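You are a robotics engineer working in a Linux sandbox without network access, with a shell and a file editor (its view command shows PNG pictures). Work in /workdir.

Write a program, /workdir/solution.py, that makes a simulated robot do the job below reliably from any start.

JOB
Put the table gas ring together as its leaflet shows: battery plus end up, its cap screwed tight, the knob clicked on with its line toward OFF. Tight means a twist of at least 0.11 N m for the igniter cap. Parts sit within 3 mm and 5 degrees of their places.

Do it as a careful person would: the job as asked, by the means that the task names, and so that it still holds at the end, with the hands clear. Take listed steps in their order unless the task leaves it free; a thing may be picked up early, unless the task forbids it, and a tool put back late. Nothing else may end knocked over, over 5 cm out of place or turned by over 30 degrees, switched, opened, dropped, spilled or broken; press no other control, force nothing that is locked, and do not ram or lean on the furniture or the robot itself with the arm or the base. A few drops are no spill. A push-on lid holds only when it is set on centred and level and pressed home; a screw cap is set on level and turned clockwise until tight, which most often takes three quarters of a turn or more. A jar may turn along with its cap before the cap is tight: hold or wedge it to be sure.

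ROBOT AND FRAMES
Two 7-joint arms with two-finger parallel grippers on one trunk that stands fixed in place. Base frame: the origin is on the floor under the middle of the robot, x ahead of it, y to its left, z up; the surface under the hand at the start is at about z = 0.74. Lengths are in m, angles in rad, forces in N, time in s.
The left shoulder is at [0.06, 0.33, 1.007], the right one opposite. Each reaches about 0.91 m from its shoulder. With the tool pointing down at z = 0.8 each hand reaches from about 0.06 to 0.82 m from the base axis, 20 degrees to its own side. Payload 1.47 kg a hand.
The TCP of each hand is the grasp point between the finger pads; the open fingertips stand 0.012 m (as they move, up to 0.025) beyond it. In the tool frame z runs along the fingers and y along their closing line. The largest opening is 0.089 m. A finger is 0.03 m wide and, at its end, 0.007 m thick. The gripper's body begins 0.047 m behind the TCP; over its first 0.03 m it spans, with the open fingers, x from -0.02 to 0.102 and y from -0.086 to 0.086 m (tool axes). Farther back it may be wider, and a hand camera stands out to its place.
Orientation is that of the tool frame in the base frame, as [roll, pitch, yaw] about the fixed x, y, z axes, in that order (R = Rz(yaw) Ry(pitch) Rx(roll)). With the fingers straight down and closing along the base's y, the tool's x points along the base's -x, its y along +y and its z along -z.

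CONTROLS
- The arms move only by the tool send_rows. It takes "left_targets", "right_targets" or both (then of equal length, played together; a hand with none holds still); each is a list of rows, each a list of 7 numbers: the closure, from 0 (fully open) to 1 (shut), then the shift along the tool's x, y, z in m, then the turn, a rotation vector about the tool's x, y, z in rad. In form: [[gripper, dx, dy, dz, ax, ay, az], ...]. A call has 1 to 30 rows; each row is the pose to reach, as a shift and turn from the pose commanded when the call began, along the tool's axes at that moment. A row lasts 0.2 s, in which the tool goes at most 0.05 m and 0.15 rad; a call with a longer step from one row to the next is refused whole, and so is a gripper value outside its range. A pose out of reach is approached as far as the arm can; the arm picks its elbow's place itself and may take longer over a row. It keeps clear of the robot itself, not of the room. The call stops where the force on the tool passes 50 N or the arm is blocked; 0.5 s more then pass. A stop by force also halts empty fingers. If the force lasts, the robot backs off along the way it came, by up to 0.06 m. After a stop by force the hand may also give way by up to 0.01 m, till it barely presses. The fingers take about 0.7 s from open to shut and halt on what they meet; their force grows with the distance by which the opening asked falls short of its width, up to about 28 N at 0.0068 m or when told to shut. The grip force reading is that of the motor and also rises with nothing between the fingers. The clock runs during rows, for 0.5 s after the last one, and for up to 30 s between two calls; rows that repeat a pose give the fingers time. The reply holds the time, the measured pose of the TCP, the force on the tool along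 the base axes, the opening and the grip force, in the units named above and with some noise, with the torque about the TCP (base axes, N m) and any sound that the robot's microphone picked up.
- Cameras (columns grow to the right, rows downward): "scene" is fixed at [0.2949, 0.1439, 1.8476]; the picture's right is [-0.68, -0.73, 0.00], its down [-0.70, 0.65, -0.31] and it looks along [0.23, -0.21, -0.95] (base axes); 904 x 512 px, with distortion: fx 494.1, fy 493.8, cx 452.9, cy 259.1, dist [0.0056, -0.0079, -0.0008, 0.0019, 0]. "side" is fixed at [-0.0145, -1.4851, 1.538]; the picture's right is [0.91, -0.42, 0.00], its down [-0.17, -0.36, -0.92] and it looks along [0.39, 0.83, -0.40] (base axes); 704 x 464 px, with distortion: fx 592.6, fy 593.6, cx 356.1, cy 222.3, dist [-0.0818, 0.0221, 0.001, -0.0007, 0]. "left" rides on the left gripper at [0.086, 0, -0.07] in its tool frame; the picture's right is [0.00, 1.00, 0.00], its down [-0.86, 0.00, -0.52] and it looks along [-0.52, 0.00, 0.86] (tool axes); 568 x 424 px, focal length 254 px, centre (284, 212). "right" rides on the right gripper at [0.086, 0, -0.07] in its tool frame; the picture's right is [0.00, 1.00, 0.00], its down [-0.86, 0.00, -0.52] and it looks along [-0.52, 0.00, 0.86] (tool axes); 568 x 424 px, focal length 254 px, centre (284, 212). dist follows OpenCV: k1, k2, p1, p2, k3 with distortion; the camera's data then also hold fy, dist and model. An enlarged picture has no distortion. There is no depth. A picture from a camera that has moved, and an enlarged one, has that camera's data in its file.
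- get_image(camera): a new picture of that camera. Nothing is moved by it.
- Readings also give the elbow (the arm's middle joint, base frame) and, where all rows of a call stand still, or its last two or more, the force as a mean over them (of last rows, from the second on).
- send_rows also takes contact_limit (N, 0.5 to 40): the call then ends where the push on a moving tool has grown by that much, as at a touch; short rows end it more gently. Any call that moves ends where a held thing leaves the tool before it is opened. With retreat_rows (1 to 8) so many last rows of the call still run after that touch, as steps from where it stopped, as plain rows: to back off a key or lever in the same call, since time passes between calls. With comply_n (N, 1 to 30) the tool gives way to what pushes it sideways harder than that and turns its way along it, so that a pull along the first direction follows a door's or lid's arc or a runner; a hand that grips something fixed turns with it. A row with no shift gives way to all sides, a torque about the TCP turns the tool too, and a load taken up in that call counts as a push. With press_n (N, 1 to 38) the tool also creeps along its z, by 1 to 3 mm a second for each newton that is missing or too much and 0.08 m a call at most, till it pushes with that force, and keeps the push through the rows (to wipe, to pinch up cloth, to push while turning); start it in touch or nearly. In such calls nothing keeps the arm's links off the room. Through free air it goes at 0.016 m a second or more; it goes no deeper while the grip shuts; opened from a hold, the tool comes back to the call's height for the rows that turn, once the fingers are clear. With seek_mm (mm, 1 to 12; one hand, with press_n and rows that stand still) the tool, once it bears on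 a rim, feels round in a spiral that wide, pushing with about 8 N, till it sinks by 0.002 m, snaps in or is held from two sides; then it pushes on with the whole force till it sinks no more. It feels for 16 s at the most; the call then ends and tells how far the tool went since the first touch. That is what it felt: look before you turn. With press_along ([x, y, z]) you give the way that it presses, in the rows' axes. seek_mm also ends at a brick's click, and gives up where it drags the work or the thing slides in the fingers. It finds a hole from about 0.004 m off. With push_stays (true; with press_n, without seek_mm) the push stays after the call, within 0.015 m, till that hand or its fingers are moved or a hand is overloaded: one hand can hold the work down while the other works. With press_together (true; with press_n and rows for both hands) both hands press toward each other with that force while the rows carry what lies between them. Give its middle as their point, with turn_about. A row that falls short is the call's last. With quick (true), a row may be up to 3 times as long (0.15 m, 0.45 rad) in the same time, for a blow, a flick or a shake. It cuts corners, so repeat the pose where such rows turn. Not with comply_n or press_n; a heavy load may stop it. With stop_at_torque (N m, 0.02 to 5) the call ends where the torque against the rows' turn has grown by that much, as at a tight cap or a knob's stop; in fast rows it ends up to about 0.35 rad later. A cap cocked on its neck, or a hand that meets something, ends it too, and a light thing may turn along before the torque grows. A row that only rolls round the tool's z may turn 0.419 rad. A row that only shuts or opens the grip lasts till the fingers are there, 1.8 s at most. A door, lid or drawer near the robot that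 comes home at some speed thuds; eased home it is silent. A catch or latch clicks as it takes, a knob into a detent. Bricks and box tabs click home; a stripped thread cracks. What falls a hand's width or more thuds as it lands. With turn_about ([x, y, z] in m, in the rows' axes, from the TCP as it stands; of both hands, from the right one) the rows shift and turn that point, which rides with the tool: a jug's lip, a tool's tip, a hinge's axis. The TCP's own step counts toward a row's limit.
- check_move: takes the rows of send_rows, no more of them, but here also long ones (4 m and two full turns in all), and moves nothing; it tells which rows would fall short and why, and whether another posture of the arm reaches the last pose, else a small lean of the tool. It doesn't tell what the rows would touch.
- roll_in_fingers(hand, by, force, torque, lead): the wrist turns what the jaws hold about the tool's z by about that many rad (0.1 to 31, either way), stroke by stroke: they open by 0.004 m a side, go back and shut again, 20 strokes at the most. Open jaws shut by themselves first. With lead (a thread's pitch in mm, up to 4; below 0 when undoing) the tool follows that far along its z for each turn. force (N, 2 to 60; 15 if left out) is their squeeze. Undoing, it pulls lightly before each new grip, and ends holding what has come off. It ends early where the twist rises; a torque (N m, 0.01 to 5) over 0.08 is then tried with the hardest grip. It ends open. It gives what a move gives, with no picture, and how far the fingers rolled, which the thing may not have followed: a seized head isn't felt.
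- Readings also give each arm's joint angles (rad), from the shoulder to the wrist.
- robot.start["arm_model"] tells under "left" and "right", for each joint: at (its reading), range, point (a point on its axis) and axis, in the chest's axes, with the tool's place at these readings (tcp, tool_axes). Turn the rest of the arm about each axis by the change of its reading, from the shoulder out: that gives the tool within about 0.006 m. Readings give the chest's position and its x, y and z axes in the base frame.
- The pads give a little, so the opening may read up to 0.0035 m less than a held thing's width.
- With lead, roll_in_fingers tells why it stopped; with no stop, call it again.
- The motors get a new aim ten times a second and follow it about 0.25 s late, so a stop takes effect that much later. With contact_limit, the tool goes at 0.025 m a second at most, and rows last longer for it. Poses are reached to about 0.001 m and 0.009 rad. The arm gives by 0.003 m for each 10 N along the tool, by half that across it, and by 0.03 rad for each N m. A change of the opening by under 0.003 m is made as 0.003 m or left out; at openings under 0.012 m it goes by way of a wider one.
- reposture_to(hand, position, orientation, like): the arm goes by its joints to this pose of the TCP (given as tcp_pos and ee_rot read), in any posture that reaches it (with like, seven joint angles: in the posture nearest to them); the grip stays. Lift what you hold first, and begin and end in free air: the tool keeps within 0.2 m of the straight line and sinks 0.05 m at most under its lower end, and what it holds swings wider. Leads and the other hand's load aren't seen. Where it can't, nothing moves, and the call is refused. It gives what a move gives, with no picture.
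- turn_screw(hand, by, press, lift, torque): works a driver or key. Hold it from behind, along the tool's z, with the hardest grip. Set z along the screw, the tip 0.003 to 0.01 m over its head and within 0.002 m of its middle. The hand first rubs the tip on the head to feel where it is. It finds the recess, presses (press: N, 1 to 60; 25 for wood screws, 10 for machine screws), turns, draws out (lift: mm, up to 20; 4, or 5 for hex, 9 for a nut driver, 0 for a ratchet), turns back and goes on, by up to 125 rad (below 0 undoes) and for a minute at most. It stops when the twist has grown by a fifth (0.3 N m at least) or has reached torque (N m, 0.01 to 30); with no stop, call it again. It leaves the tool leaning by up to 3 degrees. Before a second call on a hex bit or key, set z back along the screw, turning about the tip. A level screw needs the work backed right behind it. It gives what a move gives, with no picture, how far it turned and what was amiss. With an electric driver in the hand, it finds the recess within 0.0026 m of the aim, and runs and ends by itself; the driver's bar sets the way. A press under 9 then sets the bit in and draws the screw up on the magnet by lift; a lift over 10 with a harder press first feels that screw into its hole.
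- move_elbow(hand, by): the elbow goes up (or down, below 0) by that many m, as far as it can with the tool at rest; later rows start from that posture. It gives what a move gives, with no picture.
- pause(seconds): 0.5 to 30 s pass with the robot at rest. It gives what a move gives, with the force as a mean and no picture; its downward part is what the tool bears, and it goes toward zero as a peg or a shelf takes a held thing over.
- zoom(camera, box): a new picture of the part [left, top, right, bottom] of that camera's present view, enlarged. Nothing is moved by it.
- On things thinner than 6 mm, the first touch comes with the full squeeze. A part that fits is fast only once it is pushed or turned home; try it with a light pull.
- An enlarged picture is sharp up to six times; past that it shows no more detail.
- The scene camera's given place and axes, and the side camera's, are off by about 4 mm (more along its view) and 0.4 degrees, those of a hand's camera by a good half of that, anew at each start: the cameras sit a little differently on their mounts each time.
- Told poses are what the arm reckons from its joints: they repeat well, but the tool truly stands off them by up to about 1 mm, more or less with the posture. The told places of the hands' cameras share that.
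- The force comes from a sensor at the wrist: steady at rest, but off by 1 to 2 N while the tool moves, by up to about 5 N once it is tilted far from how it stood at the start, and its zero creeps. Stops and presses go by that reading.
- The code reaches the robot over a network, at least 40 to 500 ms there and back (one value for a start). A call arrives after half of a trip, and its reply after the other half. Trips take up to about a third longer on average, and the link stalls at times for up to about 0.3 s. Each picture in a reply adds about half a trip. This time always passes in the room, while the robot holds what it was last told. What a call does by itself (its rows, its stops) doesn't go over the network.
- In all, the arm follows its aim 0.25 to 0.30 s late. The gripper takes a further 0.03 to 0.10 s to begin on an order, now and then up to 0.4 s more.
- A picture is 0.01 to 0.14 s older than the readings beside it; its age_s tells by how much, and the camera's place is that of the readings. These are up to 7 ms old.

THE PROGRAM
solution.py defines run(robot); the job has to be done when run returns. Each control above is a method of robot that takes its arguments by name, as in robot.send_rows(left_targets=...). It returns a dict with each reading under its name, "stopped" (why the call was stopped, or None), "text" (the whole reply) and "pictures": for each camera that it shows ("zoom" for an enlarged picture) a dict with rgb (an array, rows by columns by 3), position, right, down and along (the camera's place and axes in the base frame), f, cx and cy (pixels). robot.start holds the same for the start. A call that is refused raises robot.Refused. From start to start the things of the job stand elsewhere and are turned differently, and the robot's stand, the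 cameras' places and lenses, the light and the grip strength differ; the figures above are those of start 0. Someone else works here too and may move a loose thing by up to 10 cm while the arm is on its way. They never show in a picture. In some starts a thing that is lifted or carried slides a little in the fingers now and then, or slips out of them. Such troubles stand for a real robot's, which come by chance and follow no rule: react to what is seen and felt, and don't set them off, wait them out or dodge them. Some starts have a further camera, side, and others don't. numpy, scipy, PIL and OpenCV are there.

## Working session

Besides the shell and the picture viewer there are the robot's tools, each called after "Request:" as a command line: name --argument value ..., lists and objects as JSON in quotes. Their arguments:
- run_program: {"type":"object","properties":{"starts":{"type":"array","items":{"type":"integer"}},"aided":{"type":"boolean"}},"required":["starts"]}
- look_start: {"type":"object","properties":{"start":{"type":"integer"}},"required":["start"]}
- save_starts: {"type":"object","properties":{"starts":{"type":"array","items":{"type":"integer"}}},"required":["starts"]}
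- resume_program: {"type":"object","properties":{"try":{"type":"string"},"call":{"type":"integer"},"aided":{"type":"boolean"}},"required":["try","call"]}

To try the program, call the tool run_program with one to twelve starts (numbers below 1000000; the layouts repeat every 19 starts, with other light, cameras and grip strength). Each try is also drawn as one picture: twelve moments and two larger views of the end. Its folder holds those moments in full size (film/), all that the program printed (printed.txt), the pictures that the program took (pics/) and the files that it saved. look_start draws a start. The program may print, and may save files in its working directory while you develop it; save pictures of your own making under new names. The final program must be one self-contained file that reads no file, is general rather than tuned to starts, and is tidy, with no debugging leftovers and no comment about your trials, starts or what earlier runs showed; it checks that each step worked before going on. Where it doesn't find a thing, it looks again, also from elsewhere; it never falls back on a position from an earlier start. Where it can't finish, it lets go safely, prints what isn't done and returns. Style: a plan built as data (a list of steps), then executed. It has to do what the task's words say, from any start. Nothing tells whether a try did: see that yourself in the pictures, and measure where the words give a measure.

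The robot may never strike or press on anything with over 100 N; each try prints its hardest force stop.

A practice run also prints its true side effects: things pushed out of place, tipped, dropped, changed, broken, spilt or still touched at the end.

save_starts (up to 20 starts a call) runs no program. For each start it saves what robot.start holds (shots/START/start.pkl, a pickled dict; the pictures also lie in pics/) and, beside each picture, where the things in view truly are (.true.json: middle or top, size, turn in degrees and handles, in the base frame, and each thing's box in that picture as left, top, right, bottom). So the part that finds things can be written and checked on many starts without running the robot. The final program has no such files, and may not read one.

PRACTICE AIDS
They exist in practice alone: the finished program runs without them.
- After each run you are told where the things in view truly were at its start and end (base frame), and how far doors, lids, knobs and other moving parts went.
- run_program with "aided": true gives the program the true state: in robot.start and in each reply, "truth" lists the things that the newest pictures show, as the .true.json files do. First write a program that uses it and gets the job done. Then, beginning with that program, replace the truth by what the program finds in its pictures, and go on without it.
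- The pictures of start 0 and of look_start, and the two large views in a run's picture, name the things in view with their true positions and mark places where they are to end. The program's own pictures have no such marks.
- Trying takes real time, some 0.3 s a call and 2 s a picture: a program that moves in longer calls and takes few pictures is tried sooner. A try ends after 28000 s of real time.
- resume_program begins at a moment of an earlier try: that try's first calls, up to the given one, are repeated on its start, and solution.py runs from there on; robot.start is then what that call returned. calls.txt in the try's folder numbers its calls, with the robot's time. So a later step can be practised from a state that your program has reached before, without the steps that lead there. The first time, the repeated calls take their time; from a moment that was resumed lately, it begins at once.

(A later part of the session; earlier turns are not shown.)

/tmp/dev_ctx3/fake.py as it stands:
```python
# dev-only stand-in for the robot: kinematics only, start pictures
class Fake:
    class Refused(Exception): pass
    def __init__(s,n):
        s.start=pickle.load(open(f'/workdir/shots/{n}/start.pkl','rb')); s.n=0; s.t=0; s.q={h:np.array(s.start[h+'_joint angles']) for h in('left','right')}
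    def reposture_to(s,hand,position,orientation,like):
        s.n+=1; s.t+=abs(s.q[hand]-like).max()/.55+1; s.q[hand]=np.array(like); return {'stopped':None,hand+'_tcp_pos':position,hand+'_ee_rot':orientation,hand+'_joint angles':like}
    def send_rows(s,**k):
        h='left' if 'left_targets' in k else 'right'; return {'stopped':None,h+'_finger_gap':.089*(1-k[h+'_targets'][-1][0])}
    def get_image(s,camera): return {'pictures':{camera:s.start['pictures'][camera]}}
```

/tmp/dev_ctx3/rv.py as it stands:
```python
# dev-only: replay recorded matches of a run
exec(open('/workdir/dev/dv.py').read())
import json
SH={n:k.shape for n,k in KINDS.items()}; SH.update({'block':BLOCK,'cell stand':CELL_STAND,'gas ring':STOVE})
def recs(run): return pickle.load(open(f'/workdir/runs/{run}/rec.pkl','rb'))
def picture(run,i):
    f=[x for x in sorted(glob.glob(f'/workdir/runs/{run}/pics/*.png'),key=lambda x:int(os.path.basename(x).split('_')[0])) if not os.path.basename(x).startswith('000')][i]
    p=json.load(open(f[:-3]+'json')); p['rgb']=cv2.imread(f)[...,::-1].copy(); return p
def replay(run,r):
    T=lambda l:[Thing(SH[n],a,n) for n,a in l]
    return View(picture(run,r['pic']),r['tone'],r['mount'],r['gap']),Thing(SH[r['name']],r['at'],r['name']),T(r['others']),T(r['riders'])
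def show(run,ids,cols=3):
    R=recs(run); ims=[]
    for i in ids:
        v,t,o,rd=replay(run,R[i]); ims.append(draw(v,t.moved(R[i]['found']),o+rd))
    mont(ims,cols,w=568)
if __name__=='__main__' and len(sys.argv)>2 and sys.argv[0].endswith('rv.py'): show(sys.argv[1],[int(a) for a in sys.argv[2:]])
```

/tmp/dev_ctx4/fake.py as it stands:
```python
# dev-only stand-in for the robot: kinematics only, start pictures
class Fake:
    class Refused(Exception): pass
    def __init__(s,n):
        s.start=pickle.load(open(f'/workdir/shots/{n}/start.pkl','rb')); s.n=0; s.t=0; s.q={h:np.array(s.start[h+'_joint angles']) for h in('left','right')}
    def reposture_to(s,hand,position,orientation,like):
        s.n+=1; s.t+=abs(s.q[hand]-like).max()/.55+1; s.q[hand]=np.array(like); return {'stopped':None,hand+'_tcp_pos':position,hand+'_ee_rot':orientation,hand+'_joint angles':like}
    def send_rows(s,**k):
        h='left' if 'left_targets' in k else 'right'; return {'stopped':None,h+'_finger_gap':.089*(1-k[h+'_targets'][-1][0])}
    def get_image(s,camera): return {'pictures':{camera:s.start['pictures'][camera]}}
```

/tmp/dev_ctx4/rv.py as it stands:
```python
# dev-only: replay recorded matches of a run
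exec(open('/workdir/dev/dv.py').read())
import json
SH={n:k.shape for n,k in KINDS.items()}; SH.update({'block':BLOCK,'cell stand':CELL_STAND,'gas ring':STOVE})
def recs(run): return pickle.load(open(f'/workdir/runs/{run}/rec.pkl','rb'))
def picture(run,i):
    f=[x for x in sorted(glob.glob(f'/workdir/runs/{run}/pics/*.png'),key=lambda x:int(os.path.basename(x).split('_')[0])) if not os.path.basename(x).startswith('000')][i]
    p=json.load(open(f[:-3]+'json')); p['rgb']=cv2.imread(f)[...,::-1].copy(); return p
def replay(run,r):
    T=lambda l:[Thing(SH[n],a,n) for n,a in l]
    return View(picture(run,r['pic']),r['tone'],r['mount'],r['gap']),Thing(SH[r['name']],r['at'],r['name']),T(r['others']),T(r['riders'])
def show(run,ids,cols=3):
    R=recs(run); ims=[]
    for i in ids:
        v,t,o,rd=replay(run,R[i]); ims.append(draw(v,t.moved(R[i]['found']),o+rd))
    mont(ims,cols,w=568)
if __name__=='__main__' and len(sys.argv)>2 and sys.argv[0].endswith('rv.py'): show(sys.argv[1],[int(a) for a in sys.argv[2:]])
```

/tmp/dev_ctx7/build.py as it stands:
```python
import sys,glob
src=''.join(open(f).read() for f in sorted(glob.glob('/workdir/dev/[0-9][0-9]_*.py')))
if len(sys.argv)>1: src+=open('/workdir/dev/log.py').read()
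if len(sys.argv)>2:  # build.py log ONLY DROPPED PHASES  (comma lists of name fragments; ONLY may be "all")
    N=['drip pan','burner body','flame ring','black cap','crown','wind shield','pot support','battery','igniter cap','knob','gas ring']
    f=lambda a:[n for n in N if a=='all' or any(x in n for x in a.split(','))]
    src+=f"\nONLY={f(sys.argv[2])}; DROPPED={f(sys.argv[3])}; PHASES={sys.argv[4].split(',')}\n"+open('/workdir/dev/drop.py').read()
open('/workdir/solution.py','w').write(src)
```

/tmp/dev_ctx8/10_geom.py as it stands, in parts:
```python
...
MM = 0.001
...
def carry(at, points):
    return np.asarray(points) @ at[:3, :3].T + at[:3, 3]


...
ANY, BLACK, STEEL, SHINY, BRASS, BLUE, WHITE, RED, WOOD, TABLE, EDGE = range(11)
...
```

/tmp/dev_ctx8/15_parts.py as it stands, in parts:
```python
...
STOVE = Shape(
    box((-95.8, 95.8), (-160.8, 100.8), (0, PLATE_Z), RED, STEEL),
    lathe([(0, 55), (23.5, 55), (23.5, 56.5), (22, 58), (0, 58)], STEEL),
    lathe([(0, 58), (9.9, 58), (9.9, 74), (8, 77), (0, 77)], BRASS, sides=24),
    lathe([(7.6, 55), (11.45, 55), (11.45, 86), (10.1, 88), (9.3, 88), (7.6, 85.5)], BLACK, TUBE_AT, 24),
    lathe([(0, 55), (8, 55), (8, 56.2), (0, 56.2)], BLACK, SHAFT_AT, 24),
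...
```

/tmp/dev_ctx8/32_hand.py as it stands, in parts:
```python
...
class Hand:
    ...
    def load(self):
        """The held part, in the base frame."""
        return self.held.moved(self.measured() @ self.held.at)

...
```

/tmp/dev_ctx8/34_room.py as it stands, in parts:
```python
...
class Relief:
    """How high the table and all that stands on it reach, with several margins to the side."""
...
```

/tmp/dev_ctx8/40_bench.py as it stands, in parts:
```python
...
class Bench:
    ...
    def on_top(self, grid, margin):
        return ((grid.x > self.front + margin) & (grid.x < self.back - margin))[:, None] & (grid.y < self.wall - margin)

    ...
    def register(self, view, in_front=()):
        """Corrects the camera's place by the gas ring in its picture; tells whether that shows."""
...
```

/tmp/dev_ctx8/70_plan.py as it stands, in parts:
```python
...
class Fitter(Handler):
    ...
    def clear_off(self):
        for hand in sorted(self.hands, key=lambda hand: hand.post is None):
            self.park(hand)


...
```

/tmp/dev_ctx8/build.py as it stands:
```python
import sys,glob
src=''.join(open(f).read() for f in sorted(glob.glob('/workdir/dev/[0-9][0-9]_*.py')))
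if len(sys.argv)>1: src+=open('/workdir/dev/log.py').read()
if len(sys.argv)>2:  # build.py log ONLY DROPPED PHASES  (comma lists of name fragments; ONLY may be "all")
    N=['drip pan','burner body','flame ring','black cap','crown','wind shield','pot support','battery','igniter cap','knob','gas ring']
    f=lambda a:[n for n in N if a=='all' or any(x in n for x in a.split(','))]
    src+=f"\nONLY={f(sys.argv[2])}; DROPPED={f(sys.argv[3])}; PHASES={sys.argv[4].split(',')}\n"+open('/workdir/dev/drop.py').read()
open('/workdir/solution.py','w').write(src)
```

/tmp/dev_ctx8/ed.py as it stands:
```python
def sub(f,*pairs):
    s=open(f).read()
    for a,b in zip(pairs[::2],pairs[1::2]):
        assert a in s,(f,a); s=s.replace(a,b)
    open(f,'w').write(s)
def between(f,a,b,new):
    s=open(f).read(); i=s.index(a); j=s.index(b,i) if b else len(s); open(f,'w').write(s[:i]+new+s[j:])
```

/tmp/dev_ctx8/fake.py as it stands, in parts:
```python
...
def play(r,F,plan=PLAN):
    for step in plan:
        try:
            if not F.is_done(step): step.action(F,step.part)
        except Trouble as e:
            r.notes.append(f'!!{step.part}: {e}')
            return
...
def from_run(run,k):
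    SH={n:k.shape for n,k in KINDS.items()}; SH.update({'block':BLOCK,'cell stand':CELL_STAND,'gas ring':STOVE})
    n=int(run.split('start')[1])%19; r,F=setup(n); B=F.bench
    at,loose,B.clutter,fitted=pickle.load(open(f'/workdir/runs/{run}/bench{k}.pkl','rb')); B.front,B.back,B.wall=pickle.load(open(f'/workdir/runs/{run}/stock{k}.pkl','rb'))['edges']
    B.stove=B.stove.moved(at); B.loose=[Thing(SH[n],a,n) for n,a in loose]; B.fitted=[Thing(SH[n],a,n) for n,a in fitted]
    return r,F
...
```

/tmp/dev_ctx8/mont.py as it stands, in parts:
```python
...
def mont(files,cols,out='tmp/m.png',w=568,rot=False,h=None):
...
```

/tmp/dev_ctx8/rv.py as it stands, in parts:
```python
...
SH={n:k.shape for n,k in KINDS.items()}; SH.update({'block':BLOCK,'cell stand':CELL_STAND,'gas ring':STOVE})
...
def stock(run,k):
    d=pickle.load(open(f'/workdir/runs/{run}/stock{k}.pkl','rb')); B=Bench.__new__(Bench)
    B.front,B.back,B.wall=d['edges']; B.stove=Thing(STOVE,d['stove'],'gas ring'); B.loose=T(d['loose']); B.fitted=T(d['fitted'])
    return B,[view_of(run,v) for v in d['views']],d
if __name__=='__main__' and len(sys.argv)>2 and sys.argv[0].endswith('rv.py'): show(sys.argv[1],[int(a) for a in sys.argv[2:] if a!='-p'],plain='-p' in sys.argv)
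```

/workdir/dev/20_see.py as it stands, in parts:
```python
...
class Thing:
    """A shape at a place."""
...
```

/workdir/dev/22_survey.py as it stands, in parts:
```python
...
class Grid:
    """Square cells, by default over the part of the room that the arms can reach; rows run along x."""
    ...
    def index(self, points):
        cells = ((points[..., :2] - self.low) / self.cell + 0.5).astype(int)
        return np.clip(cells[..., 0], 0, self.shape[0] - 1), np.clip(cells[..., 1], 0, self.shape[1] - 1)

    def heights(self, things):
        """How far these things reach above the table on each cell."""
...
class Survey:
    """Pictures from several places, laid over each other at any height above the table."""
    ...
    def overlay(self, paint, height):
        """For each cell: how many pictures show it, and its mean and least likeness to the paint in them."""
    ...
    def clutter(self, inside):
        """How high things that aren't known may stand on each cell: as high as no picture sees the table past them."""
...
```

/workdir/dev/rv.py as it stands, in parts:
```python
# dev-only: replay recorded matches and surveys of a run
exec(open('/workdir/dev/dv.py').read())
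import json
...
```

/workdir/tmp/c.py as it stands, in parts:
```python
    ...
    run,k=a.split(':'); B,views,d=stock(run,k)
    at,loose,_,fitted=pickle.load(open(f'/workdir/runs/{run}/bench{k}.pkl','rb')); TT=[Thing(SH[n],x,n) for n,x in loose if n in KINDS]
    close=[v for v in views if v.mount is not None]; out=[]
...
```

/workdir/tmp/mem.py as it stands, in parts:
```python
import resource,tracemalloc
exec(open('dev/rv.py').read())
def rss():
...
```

View /workdir/tmp/m.png

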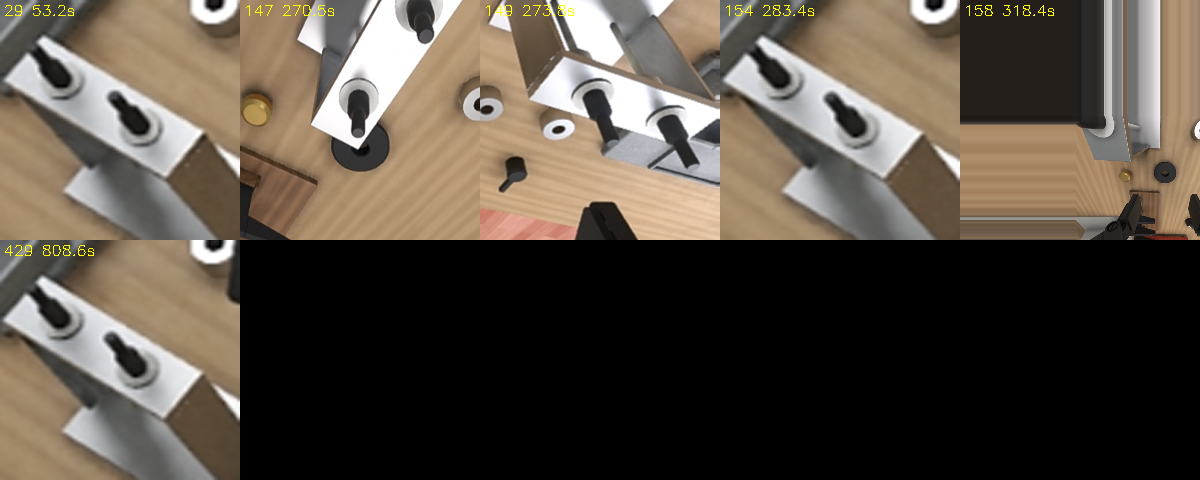

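```bash
cd /workdir && cat > tmp/cl.py <<'E'
exec(open('dev/dv.py').read())
G=Relief.GRID
for d in sorted(glob.glob('runs/019*')+glob.glob('runs/022*')+glob.glob('runs/023*')):
    out=[]
    for k in (1,2):
        if not os.path.exists(f'{d}/bench{k}.pkl'): continue
        at,loose,cl,_=pickle.load(open(f'{d}/bench{k}.pkl','rb')); S=carry(at,STOVE.middle)
        for dy in (-.54,-.60):
            i,j=G.index(np.array([S[0]+.064,S[1]+dy])); out.append(int(1000*cl[i-3:i+4,j-3:j+4].max()))
    print(d[5:],out,end=' | ')
E
python3 tmp/cl.py; python3 - <<'E'
import json,glob
for f in glob.glob('/workdir/shots/13/pics/*scene*.true.json')[:1]:
    T=json.load(open(f)); T=T if isinstance(T,list) else T.get('things',T)
    print()
    for t in T:
        if any(w in t['name'] for w in('pump','soap','brush','cup','bottle','leaflet','collar')): print(t['name'],t.get('centre'),t.get('size'))
E
```

```text
019_start39 [145, 145] | 019_start41 [145, 145, 185, 185] | 019_start43 [135, 145] | 019_start44 [145, 155] | 019_start45 [145, 165, 0, 25] | 019_start46 [135, 145] | 019_start47 [125, 145, 125, 175] | 022_start57 [215, 135, 0, 0] | 022_start67 [145, 145, 0, 145] | 022_start69 [135, 145, 135, 155] | 022_start70 [55, 145, 0, 15] | 023_start76 [225, 175, 155, 245] | 023_start86 [145, 155, 155, 175] | 023_start88 [115, 155, 155, 135] | 023_start89 [45, 215, 15, 245] | 023_start91 [0, 145, 0, 135] | 023_start93 [175, 135, 0, 0] | 023_start94 [175, 135, 0, 65] | 
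```

```bash
cd /workdir && cat > tmp/cl2.py <<'E'
exec(open('dev/rv.py').read())
G=Relief.GRID
def pic(cl,S,label):
    i,j=G.index(np.array([S[0]+.064,S[1]-.5])); c=cl[max(i-130,0):i+130,max(j-150,0):j+150]
    im=cv2.applyColorMap((np.clip(c/.25,0,1)*255).astype(np.uint8),cv2.COLORMAP_TURBO)[::-1,::-1,::-1].copy()
    for dy in(-.04,-.10): cv2.circle(im,(int(149-dy/.002),129),3,(255,255,255),1)
    cv2.putText(im,label,(3,15),0,.5,(255,255,255),1); return im
if __name__=='__main__' and sys.argv[0].endswith('cl2.py'):
    ims=[]
    for a in sys.argv[1:]:
        run,k=a.split(':'); at,loose,cl,_=pickle.load(open(f'runs/{run}/bench{k}.pkl','rb')); S=carry(at,STOVE.middle); ims.append(pic(cl,S,a[9:]))
    mont(ims,4,w=300,h=260)
E
python3 tmp/cl2.py 019_start39:1 023_start91:1 022_start57:2 022_start70:1 022_start70:2 023_start89:1 023_start93:2 019_start45:2
```

```text
(no output)
```

View /workdir/tmp/m.png

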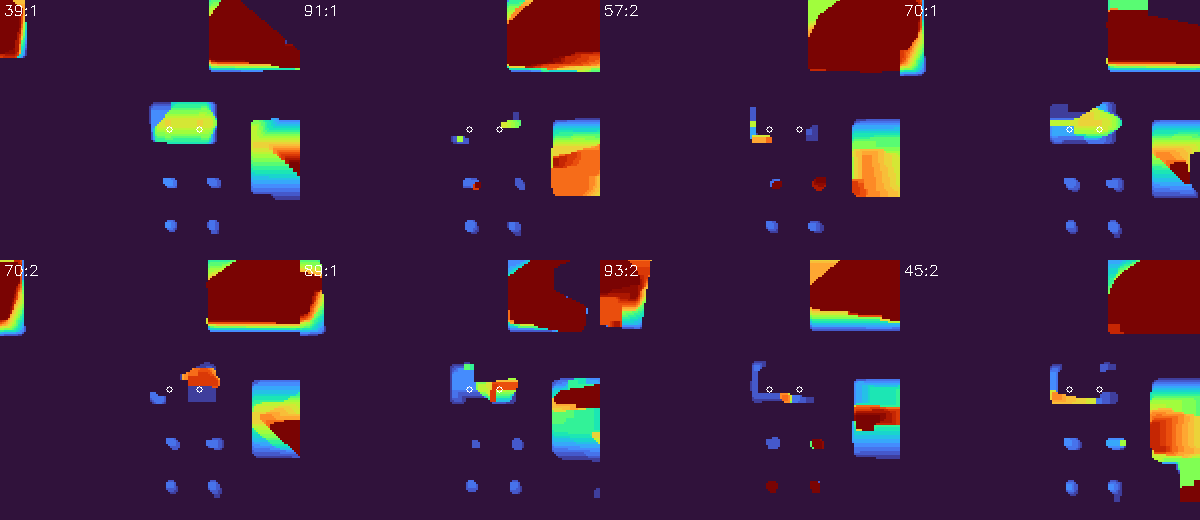

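```bash
cd /workdir && cat > tmp/cl3.py <<'E'
# caches the per-height votes of recorded surveys
exec(open('dev/rv.py').read())
os.makedirs('tmp/votes',exist_ok=True)
for d in sorted(glob.glob('runs/019*')+glob.glob('runs/022*')+glob.glob('runs/023*'))[int(sys.argv[1])::2]:
    for k in (1,2):
        if not os.path.exists(f'{d}/bench{k}.pkl'): continue
        B,views,D=stock(d[5:],k); at,loose,cl,fit=pickle.load(open(f'{d}/bench{k}.pkl','rb'))
        B.stove=Thing(STOVE,at,'gas ring'); B.loose=[Thing(SH[n],a,n) for n,a in loose]; B.fitted=[Thing(SH[n],a,n) for n,a in fit]
        for v in views:
            if v.mount is None: B.register(v)
        s=Survey(views,B.things,Grid(4*MM)); hs=s.grid.heights(B.things); known=cv2.dilate(hs,np.ones((9,9),np.uint8))>0
        V=np.array([s.overlay(SHINY,h) for h in np.r_[.003,np.arange(.015,.28,.01)]],np.float16)
        np.savez_compressed(f'tmp/votes/{d[5:]}_{k}.npz',V=V,inside=B.on_top(s.grid,.015)&~known,S=carry(at,STOVE.middle),hs=hs,n=len(views))
if sys.argv[1]=='0':
    seen={}
    for f in glob.glob('shots/13/**/*.true.json',recursive=True):
        T=json.load(open(f)); T=T if isinstance(T,list) else T.get('things',[])
        for t in T:
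            if any(w in t['name'] for w in('pump','soap','collar')): seen[t['name'],round(t['centre'][1],2)]=(t['centre'],t.get('size'))
    print(seen)
E
(timeout 560 python3 tmp/cl3.py 0 2>&1 | tail -3) & (timeout 560 python3 tmp/cl3.py 1 2>&1 | tail -3); wait; ls tmp/votes | wc -l
```

```text
{}
32
```

```bash
cd /workdir && python3 - <<'E'
import pickle,glob,numpy as np
seen={}
for f in glob.glob('runs/023_start89/stock*.pkl')+glob.glob('runs/023_start89/start.pkl')+glob.glob('runs/022_start70/stock*.pkl'):
    for t in pickle.load(open(f,'rb')).get('truth') or []:
        if any(w in t['name'] for w in('pump','soap','collar')): seen[t['name'],round(t['centre'][1],2)]=(np.round(t['centre'],3).tolist(),t.get('size'))
for k,v in seen.items(): print(k[0],v)
E
cat > tmp/cl4.py <<'E'
exec(open('dev/dv.py').read())
G=Grid(4*MM); HS=np.arange(.015,.28,.01)
def finish(heights):
    heights = cv2.morphologyEx(cv2.medianBlur(heights, 3), cv2.MORPH_CLOSE, np.ones((11, 11), np.uint8))
    return cv2.morphologyEx(heights, cv2.MORPH_OPEN, np.ones((3, 3), np.uint8))
def hull(V,inside,ok):
    count=V[0,0]; foot=(count>=2)&ok(*V[0])&inside; heights,unbroken=foot*np.float32(.015),foot.copy()
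    for h,v in zip(HS,V[1:]):
        o=ok(*v); unbroken&=o|(v[0]==0); heights[unbroken|(foot&(v[0]>=4)&o)]=h+.01
    return finish(heights)
strict=lambda c,m,l:l>.5
def tolerant(share): return lambda c,m,l:(l>.5)|(m*(c+.3)>share*c+1e-3)
RULES={'strict':strict,'t80':tolerant(.8),'t70':tolerant(.7),'t60':tolerant(.6)}
def load(f):
    Z=np.load(f); return Z['V'].astype(np.float32),Z['inside'],Z['S'],Z['hs']
def show(H,S,hs,label):
    i,j=G.index(np.array([S[0]+.064,S[1]-.25])); c=np.pad(H,200)[i+200-90:i+200+80,j+200-130:j+200+170]; k=np.pad(hs,200)[i+200-90:i+200+80,j+200-130:j+200+170]
    im=cv2.applyColorMap((np.clip(c/.25,0,1)*255).astype(np.uint8),cv2.COLORMAP_TURBO); im[k>0]=160; im=im[::-1,::-1,::-1].copy()
    cv2.putText(im,label,(3,165),0,.4,(255,255,255),1); return im
if sys.argv[0].endswith('cl4.py'):
    R={n:[] for n in RULES}; ims=[]
    for f in sorted(glob.glob('tmp/votes/*.npz')):
        V,inside,S,hs=load(f); box_=(abs(G.x-S[0]-.064)<.018)[:,None]&(abs(G.y-S[1]+.57)<.06)
        near=(cv2.dilate(hs,np.ones((31,31),np.uint8))>0)&(G.y>S[1]-.48)&(G.x<S[0]+.12)[:,None]
        for n,ok in RULES.items():
            H=hull(V,inside,ok); R[n].append(((H[box_]>.11).mean(),(H[near]>.03).sum()))
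            if any(a in f for a in sys.argv[1:]): ims.append(show(H,S,hs,f[19:-4]+n))
    for n,r in R.items(): r=np.array(r); print(n,'cover min/q25/med',np.percentile(r[:,0],[0,25,50]),'ghost cells med/q75/max',np.percentile(r[:,1],[50,75,100]))
    mont(ims,4,w=300,h=170)
E
python3 tmp/cl4.py start91_1 start57_2 start70_1 start89_1 start39_1
```

```text
soap pump ([0.555, -0.43, 0.824], [0.024, 0.024, 0.148])
soap pump ([0.555, -0.49, 0.824], [0.024, 0.024, 0.148])
pump stand ([0.555, -0.46, 0.799], [0.13, 0.08, 0.118])
pump head ([0.336, -0.435, 0.751], [0.025, 0.052, 0.023])
screw collar ([0.435, -0.435, 0.749], [0.034, 0.034, 0.018])
strict cover min/q25/med [0.041 0.256 0.587] ghost cells med/q75/max [0. 0. 8.]
t80 cover min/q25/med [0.211 0.684 0.774] ghost cells med/q75/max [0. 0. 9.]
t70 cover min/q25/med [0.733 0.89  0.976] ghost cells med/q75/max [ 0.  0. 17.]
t60 cover min/q25/med [0.907 0.974 1.   ] ghost cells med/q75/max [ 0.  0. 45.]
```

View /workdir/tmp/m.png

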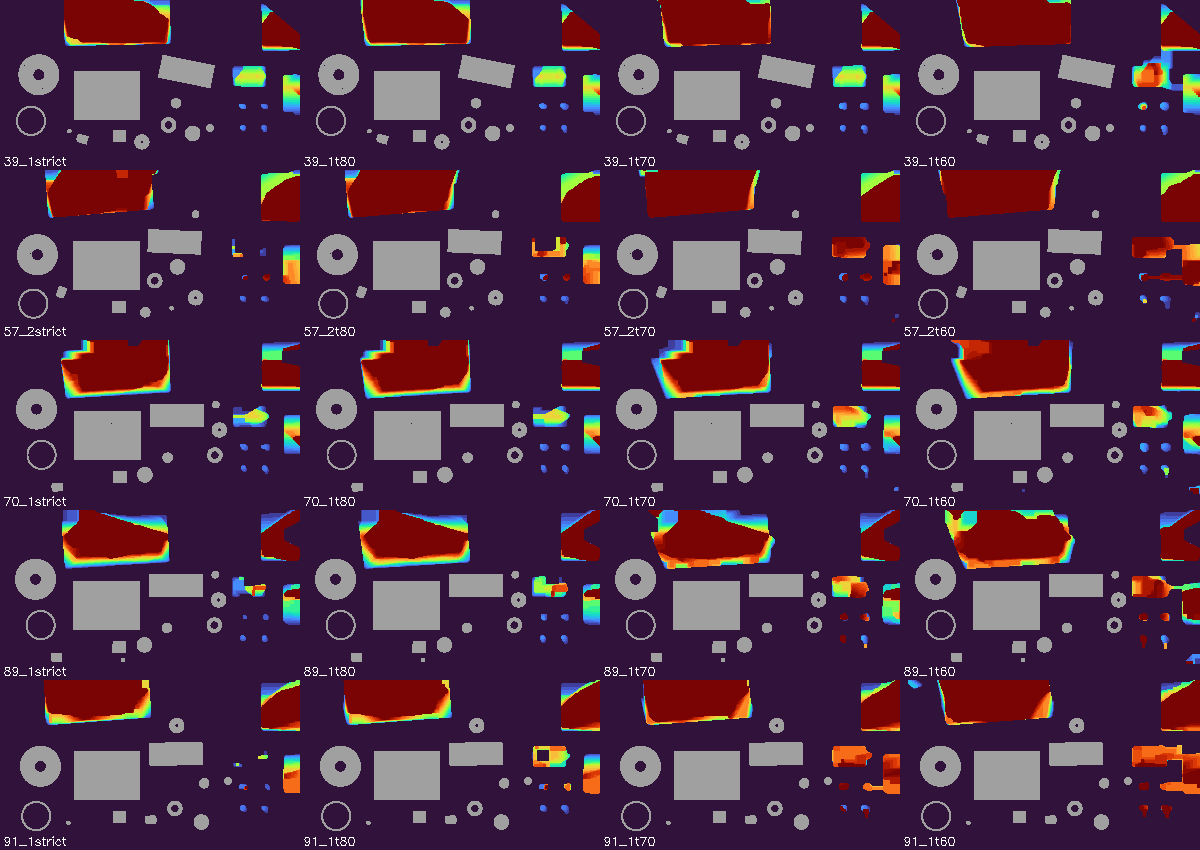

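```bash
cd /workdir && sed -n 50,90p dev/fake.py; ls shots | tr '\n' ' '
```

```text
    r=_turn(s,hand,*a)
    if not r: s.robot.notes.append(f'(nocam {hand.side[0]})')
    return r
Robot.turn_camera=turn_camera
_at0,_,_clutter0,_=pickle.load(open('/workdir/runs/016_start0/bench1.pkl','rb'))
def setup(n):
    r=Fake(n); NOTES.clear(); r.notes=NOTES; F=r.F=Fitter(r); B=F.bench; S=stove(n); r.front,r.wall=S[0]-.261,S[1]+.42
    B.stove=B.stove.moved(pose([S[0]-.011,S[1]+.03,.74])); B.loose=[t for t in truths(n) if t.name!='gas ring']
    sup=[t for t in B.loose if t.name=='pot support']
    if not any(t.name=='block' for t in B.loose) and len(sup)==4:
        ax=turn(UP*heading(sup[0].at[:3,0])); B.loose.append(Thing(BLOCK,pose(np.mean([t.at[:3,3] for t in sup],0)-ax@(.023,0,.0095),ax),'block'))
    d=np.round((B.stove.at[:2,3]-_at0[:2,3])/.002).astype(int); c=_clutter0.copy(); c[Relief.GRID.x<.15]=0
    B.clutter=np.roll(c,d,(0,1)); B.clutter[Relief.GRID.x<r.front]=0; B.clutter[np.ix_(Relief.GRID.x < 0.15, abs(Relief.GRID.y) < 0.42)] = 0.28
    return r,F
def play(r,F,plan=PLAN):
    for step in plan:
        try:
            if not F.is_done(step): step.action(F,step.part)
        except Trouble as e:
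            r.notes.append(f'!!{step.part}: {e}')
            return
if __name__=='__main__' and sys.argv[0].endswith('fake.py'):
    for n in map(int,sys.argv[1:]):
        t0=time.time(); r,F=setup(n)
        try: F.survey(0); play(r,F); F.clear_off()
        except Trouble as e: r.notes.append(f'!!!{e}')
        print(n,f'{time.time()-t0:.0f}s t{r.t:.0f} wall{F.bench.wall-r.wall:.3f} room{r.worst:.3f}',' '.join(r.notes),flush=True)
def from_run(run,k):
    SH={n:k.shape for n,k in KINDS.items()}; SH.update({'block':BLOCK,'cell stand':CELL_STAND,'gas ring':STOVE})
    n=int(run.split('start')[1])%19; r,F=setup(n); B=F.bench
    at,loose,B.clutter,fitted=pickle.load(open(f'/workdir/runs/{run}/bench{k}.pkl','rb')); B.front,B.back,B.wall=pickle.load(open(f'/workdir/runs/{run}/stock{k}.pkl','rb'))['edges']
    B.stove=B.stove.moved(at); B.loose=[Thing(SH[n],a,n) for n,a in loose]; B.fitted=[Thing(SH[n],a,n) for n,a in fitted]
    return r,F
def relief_pic(B,mark=None):
    m=np.clip((np.maximum(B.clutter,Relief.GRID.heights(B.things)))/.12,0,1)**.5; im=np.dstack([m*255]*3).astype(np.uint8); im[...,2]=np.where(B.clutter>0,255,im[...,2])
    if mark is not None: i,j=Relief.GRID.index(mark); cv2.circle(im,(int(j),int(i)),16,(0,255,0),1)
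    return im[::-1,::-1][100:,80:-80].copy()
0 1 10 11 12 13 14 15 16 17 18 2 3 4 5 6 7 8 9 
```

```bash
cd /workdir && sed -i "s/^RULES=.*/RULES={'strict':strict,'m66':lambda c,m,l:(l>.5)|(m>.66),'m64':lambda c,m,l:(l>.5)|(m>.64)}/" tmp/cl4.py && python3 tmp/cl4.py start91_1 && cat > tmp/cl5.py <<'E'
import sys
half,rule=int(sys.argv[1]),sys.argv[2]
exec(open('dev/fake.py').read())
_keep=dict(globals()); src=open('tmp/cl4.py').read().replace("exec(open('dev/dv.py').read())",''); exec(src)
for f in sorted(glob.glob('tmp/votes/*_1.npz'))[half::2]:
    run=f[10:-6]; V,inside,S,hs=load(f); out=[]
    for name in ('strict',rule):
        r,F=from_run(run,1); B=F.bench; trunk=np.ix_(Relief.GRID.x<.15,abs(Relief.GRID.y)<.42)
        B.clutter=cv2.resize(hull(V,inside,RULES[name]),Relief.GRID.shape[::-1],interpolation=cv2.INTER_NEAREST); B.clutter[trunk]=.28
        try: play(r,F); F.clear_off()
        except Trouble as e: r.notes.append(f'!!!{e}')
        out.append(list(r.notes))
    print(run[9:],int(run[9:])%19,[n for n in out[0] if n not in out[1]],'->',[n for n in out[1] if n not in out[0]],flush=True)
E
(nohup python3 tmp/cl5.py 0 m66 > tmp/f1.txt 2>&1 &) ; (nohup python3 tmp/cl5.py 1 m66 > tmp/f2.txt 2>&1 &); sleep 540; cat tmp/f1.txt tmp/f2.txt | tr -d "'" | cut -c1-260
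```

```text
strict cover min/q25/med [0.041 0.256 0.587] ghost cells med/q75/max [0. 0. 8.]
m66 cover min/q25/med [0.73  0.891 0.978] ghost cells med/q75/max [ 0.  0. 17.]
m64 cover min/q25/med [0.73  0.895 0.989] ghost cells med/q75/max [ 0.  0. 26.]
39 1 [] -> []
43 5 [] -> []
45 7 [] -> []
47 9 [] -> []
67 10 [crow:r1.1/0] -> [crow:r1.4/0]
70 13 [(high 1.08), crow:r1.0/0] -> [(high 1.05), crow:r1.4/0]
86 10 [crow:r1.1/0, supp:l1.0/17, supp:r0.6/2, supp:r0.4/2, batt:r0.3/0, cap:r3.7/44, (high 1.00)] -> [crow:r1.4/0, supp:r1.5/17, supp:r1.3/17, supp:r0.8/2, batt:r0.2/0, cap:r3.8/44]
89 13 [(high 1.05), ring:r1.7/0, cap:r1.3/0, crow:r0.9/0, cap*:l4.4/14] -> [(high 1.08), ring:r1.9/14, cap:r1.6/0, crow:r1.3/0, cap*:l4.3/14]
93 17 [crow:r2.1/15] -> [crow:r3.2/30]
41 3 [] -> []
44 6 [] -> []
46 8 [] -> []
57 0 [] -> []
69 12 [] -> []
76 0 [] -> []
88 12 [] -> []
91 15 [crow:r1.7/0] -> [crow:r2.9/30]
94 18 [crow:r1.9/14, supp:r0.6/2, batt:r0.2/0, cap:l3.6/45] -> [crow:r2.0/14, supp:r0.9/2, batt:r0.3/0, cap:l3.5/45]
```

```bash
cd /workdir && grep -c "mean > 0.66" dev/22_survey.py; cat > tmp/cl6.py <<'E'
exec(open('tmp/cl4.py').read().replace("endswith('cl4.py')","endswith('zz')"))
out=[]
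for f in sorted(glob.glob('tmp/votes/*.npz')):
    V,inside,S,hs=load(f); H=hull(V,inside,RULES['m66']); i,j=G.index(np.array([S[0]+.064,S[1]-.54])); out.append(int(1000*H[i-1:i+2,j-1:j+2].max()))
print(sorted(out))
E
python3 tmp/cl6.py; sed -n '/def clutter/,/MORPH_OPEN/p' dev/22_survey.py
```

```text
0
[0, 135, 145, 145, 155, 155, 155, 165, 165, 175, 175, 175, 175, 185, 185, 185, 185, 185, 195, 195, 215, 215, 215, 215, 225, 245, 245, 245, 245, 255, 265, 265]
    def clutter(self, inside):
        """How high things that aren't known may stand on each cell: as high as no picture sees the table past them."""
        count, _, least = self.overlay(SHINY, 0.003)
        foot = (count >= 2) & (least > 0.5) & inside
        heights, unbroken = foot * np.float32(0.015), foot.copy()
        for height in np.arange(0.015, 0.28, 0.01):
            count, _, least = self.overlay(SHINY, height)
            unbroken &= (least > 0.5) | (count == 0)
            heights[unbroken | (foot & (count >= 4) & (least > 0.5))] = height + 0.01
        heights = cv2.morphologyEx(cv2.medianBlur(heights, 3), cv2.MORPH_CLOSE, np.ones((11, 11), np.uint8))
        return cv2.morphologyEx(heights, cv2.MORPH_OPEN, np.ones((3, 3), np.uint8))
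```

```bash
cd /workdir && cat > /tmp/ed2.py <<'E'
exec(open('dev/ed.py').read())
between('dev/22_survey.py','    def clutter(self, inside):','        heights = cv2.morphologyEx(cv2.medianBlur','''    def blocked(self, height):
        """For each cell at this height: how many pictures show it, and whether most see no table through it."""
        count, mean, least = self.overlay(SHINY, height)
        return count, (least > 0.5) | (mean > 0.66)

    def clutter(self, inside):
        """How high things that aren't known may stand on each cell, with a fifth more for their thin tips."""
        count, blocked = self.blocked(0.003)
        foot = (count >= 2) & blocked & inside
        heights, unbroken = foot * np.float32(0.015), foot.copy()
        for height in np.arange(0.015, 0.28, 0.01):
            count, blocked = self.blocked(height)
            unbroken &= blocked | (count == 0)
            heights[unbroken | (foot & (count >= 4) & blocked)] = min(1.2 * height + 0.01, 0.285)
''')
sub('tmp/cl4.py','&o)]=h+.01','&o)]=h+.01 if ok is strict else min(1.2*h+.01,.285)')
E
python3 /tmp/ed2.py && python3 dev/build.py && awk 'length>120' solution.py; md5sum solution.py
(nohup python3 tmp/cl5.py 0 m66 > tmp/f1.txt 2>&1 &) ; (nohup python3 tmp/cl5.py 1 m66 > tmp/f2.txt 2>&1 &); for i in $(seq 56); do sleep 10; pgrep -f "tmp/cl5.py [01]" >/dev/null || break; done; cat tmp/f1.txt tmp/f2.txt | tr -d "'" | grep -v '\[\] -> \[\]' | cut -c1-220; cat tmp/f1.txt tmp/f2.txt | wc -l
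```

```text
7ba787fff72d24695c99fd941ad16c58  solution.py
67 10 [crow:r1.1/0] -> [crow:r1.4/0]
70 13 [cap:r2.3/14, crow:r1.0/0, supp:r0.8/2] -> [cap:r2.4/14, crow:r1.5/0, supp:r0.9/2]
86 10 [crow:r1.1/0, supp:l1.0/17, supp:r0.6/2, supp:r0.4/2, batt:r0.3/0, cap:r3.7/44, (high 1.00)] -> [crow:r1.6/0, supp:r1.5/17, supp:r1.3/17, supp:r0.8/2, batt:r0.2/0, cap:r3.8/44]
89 13 [(high 1.05), ring:r1.7/0, cap:r1.3/0, crow:r0.9/0, supp:r0.8/2, batt:r0.5/0, cap*:l4.4/14] -> [(high 1.09), ring:r1.9/14, cap:r1.9/0, crow:r1.4/0, supp:r1.2/2, batt:r0.6/0, cap*:l4.3/14]
93 17 [crow:r2.1/15] -> [crow:r3.2/30]
44 6 [crow:r0.8/0] -> [crow:r0.9/0]
91 15 [crow:r1.7/0] -> [crow:r2.9/30]
94 18 [crow:r1.9/14, supp:r0.6/2, batt:r0.2/0, cap:l3.6/45] -> [crow:r2.0/14, supp:r1.0/2, batt:r0.3/0, cap:l3.5/45]
18
```

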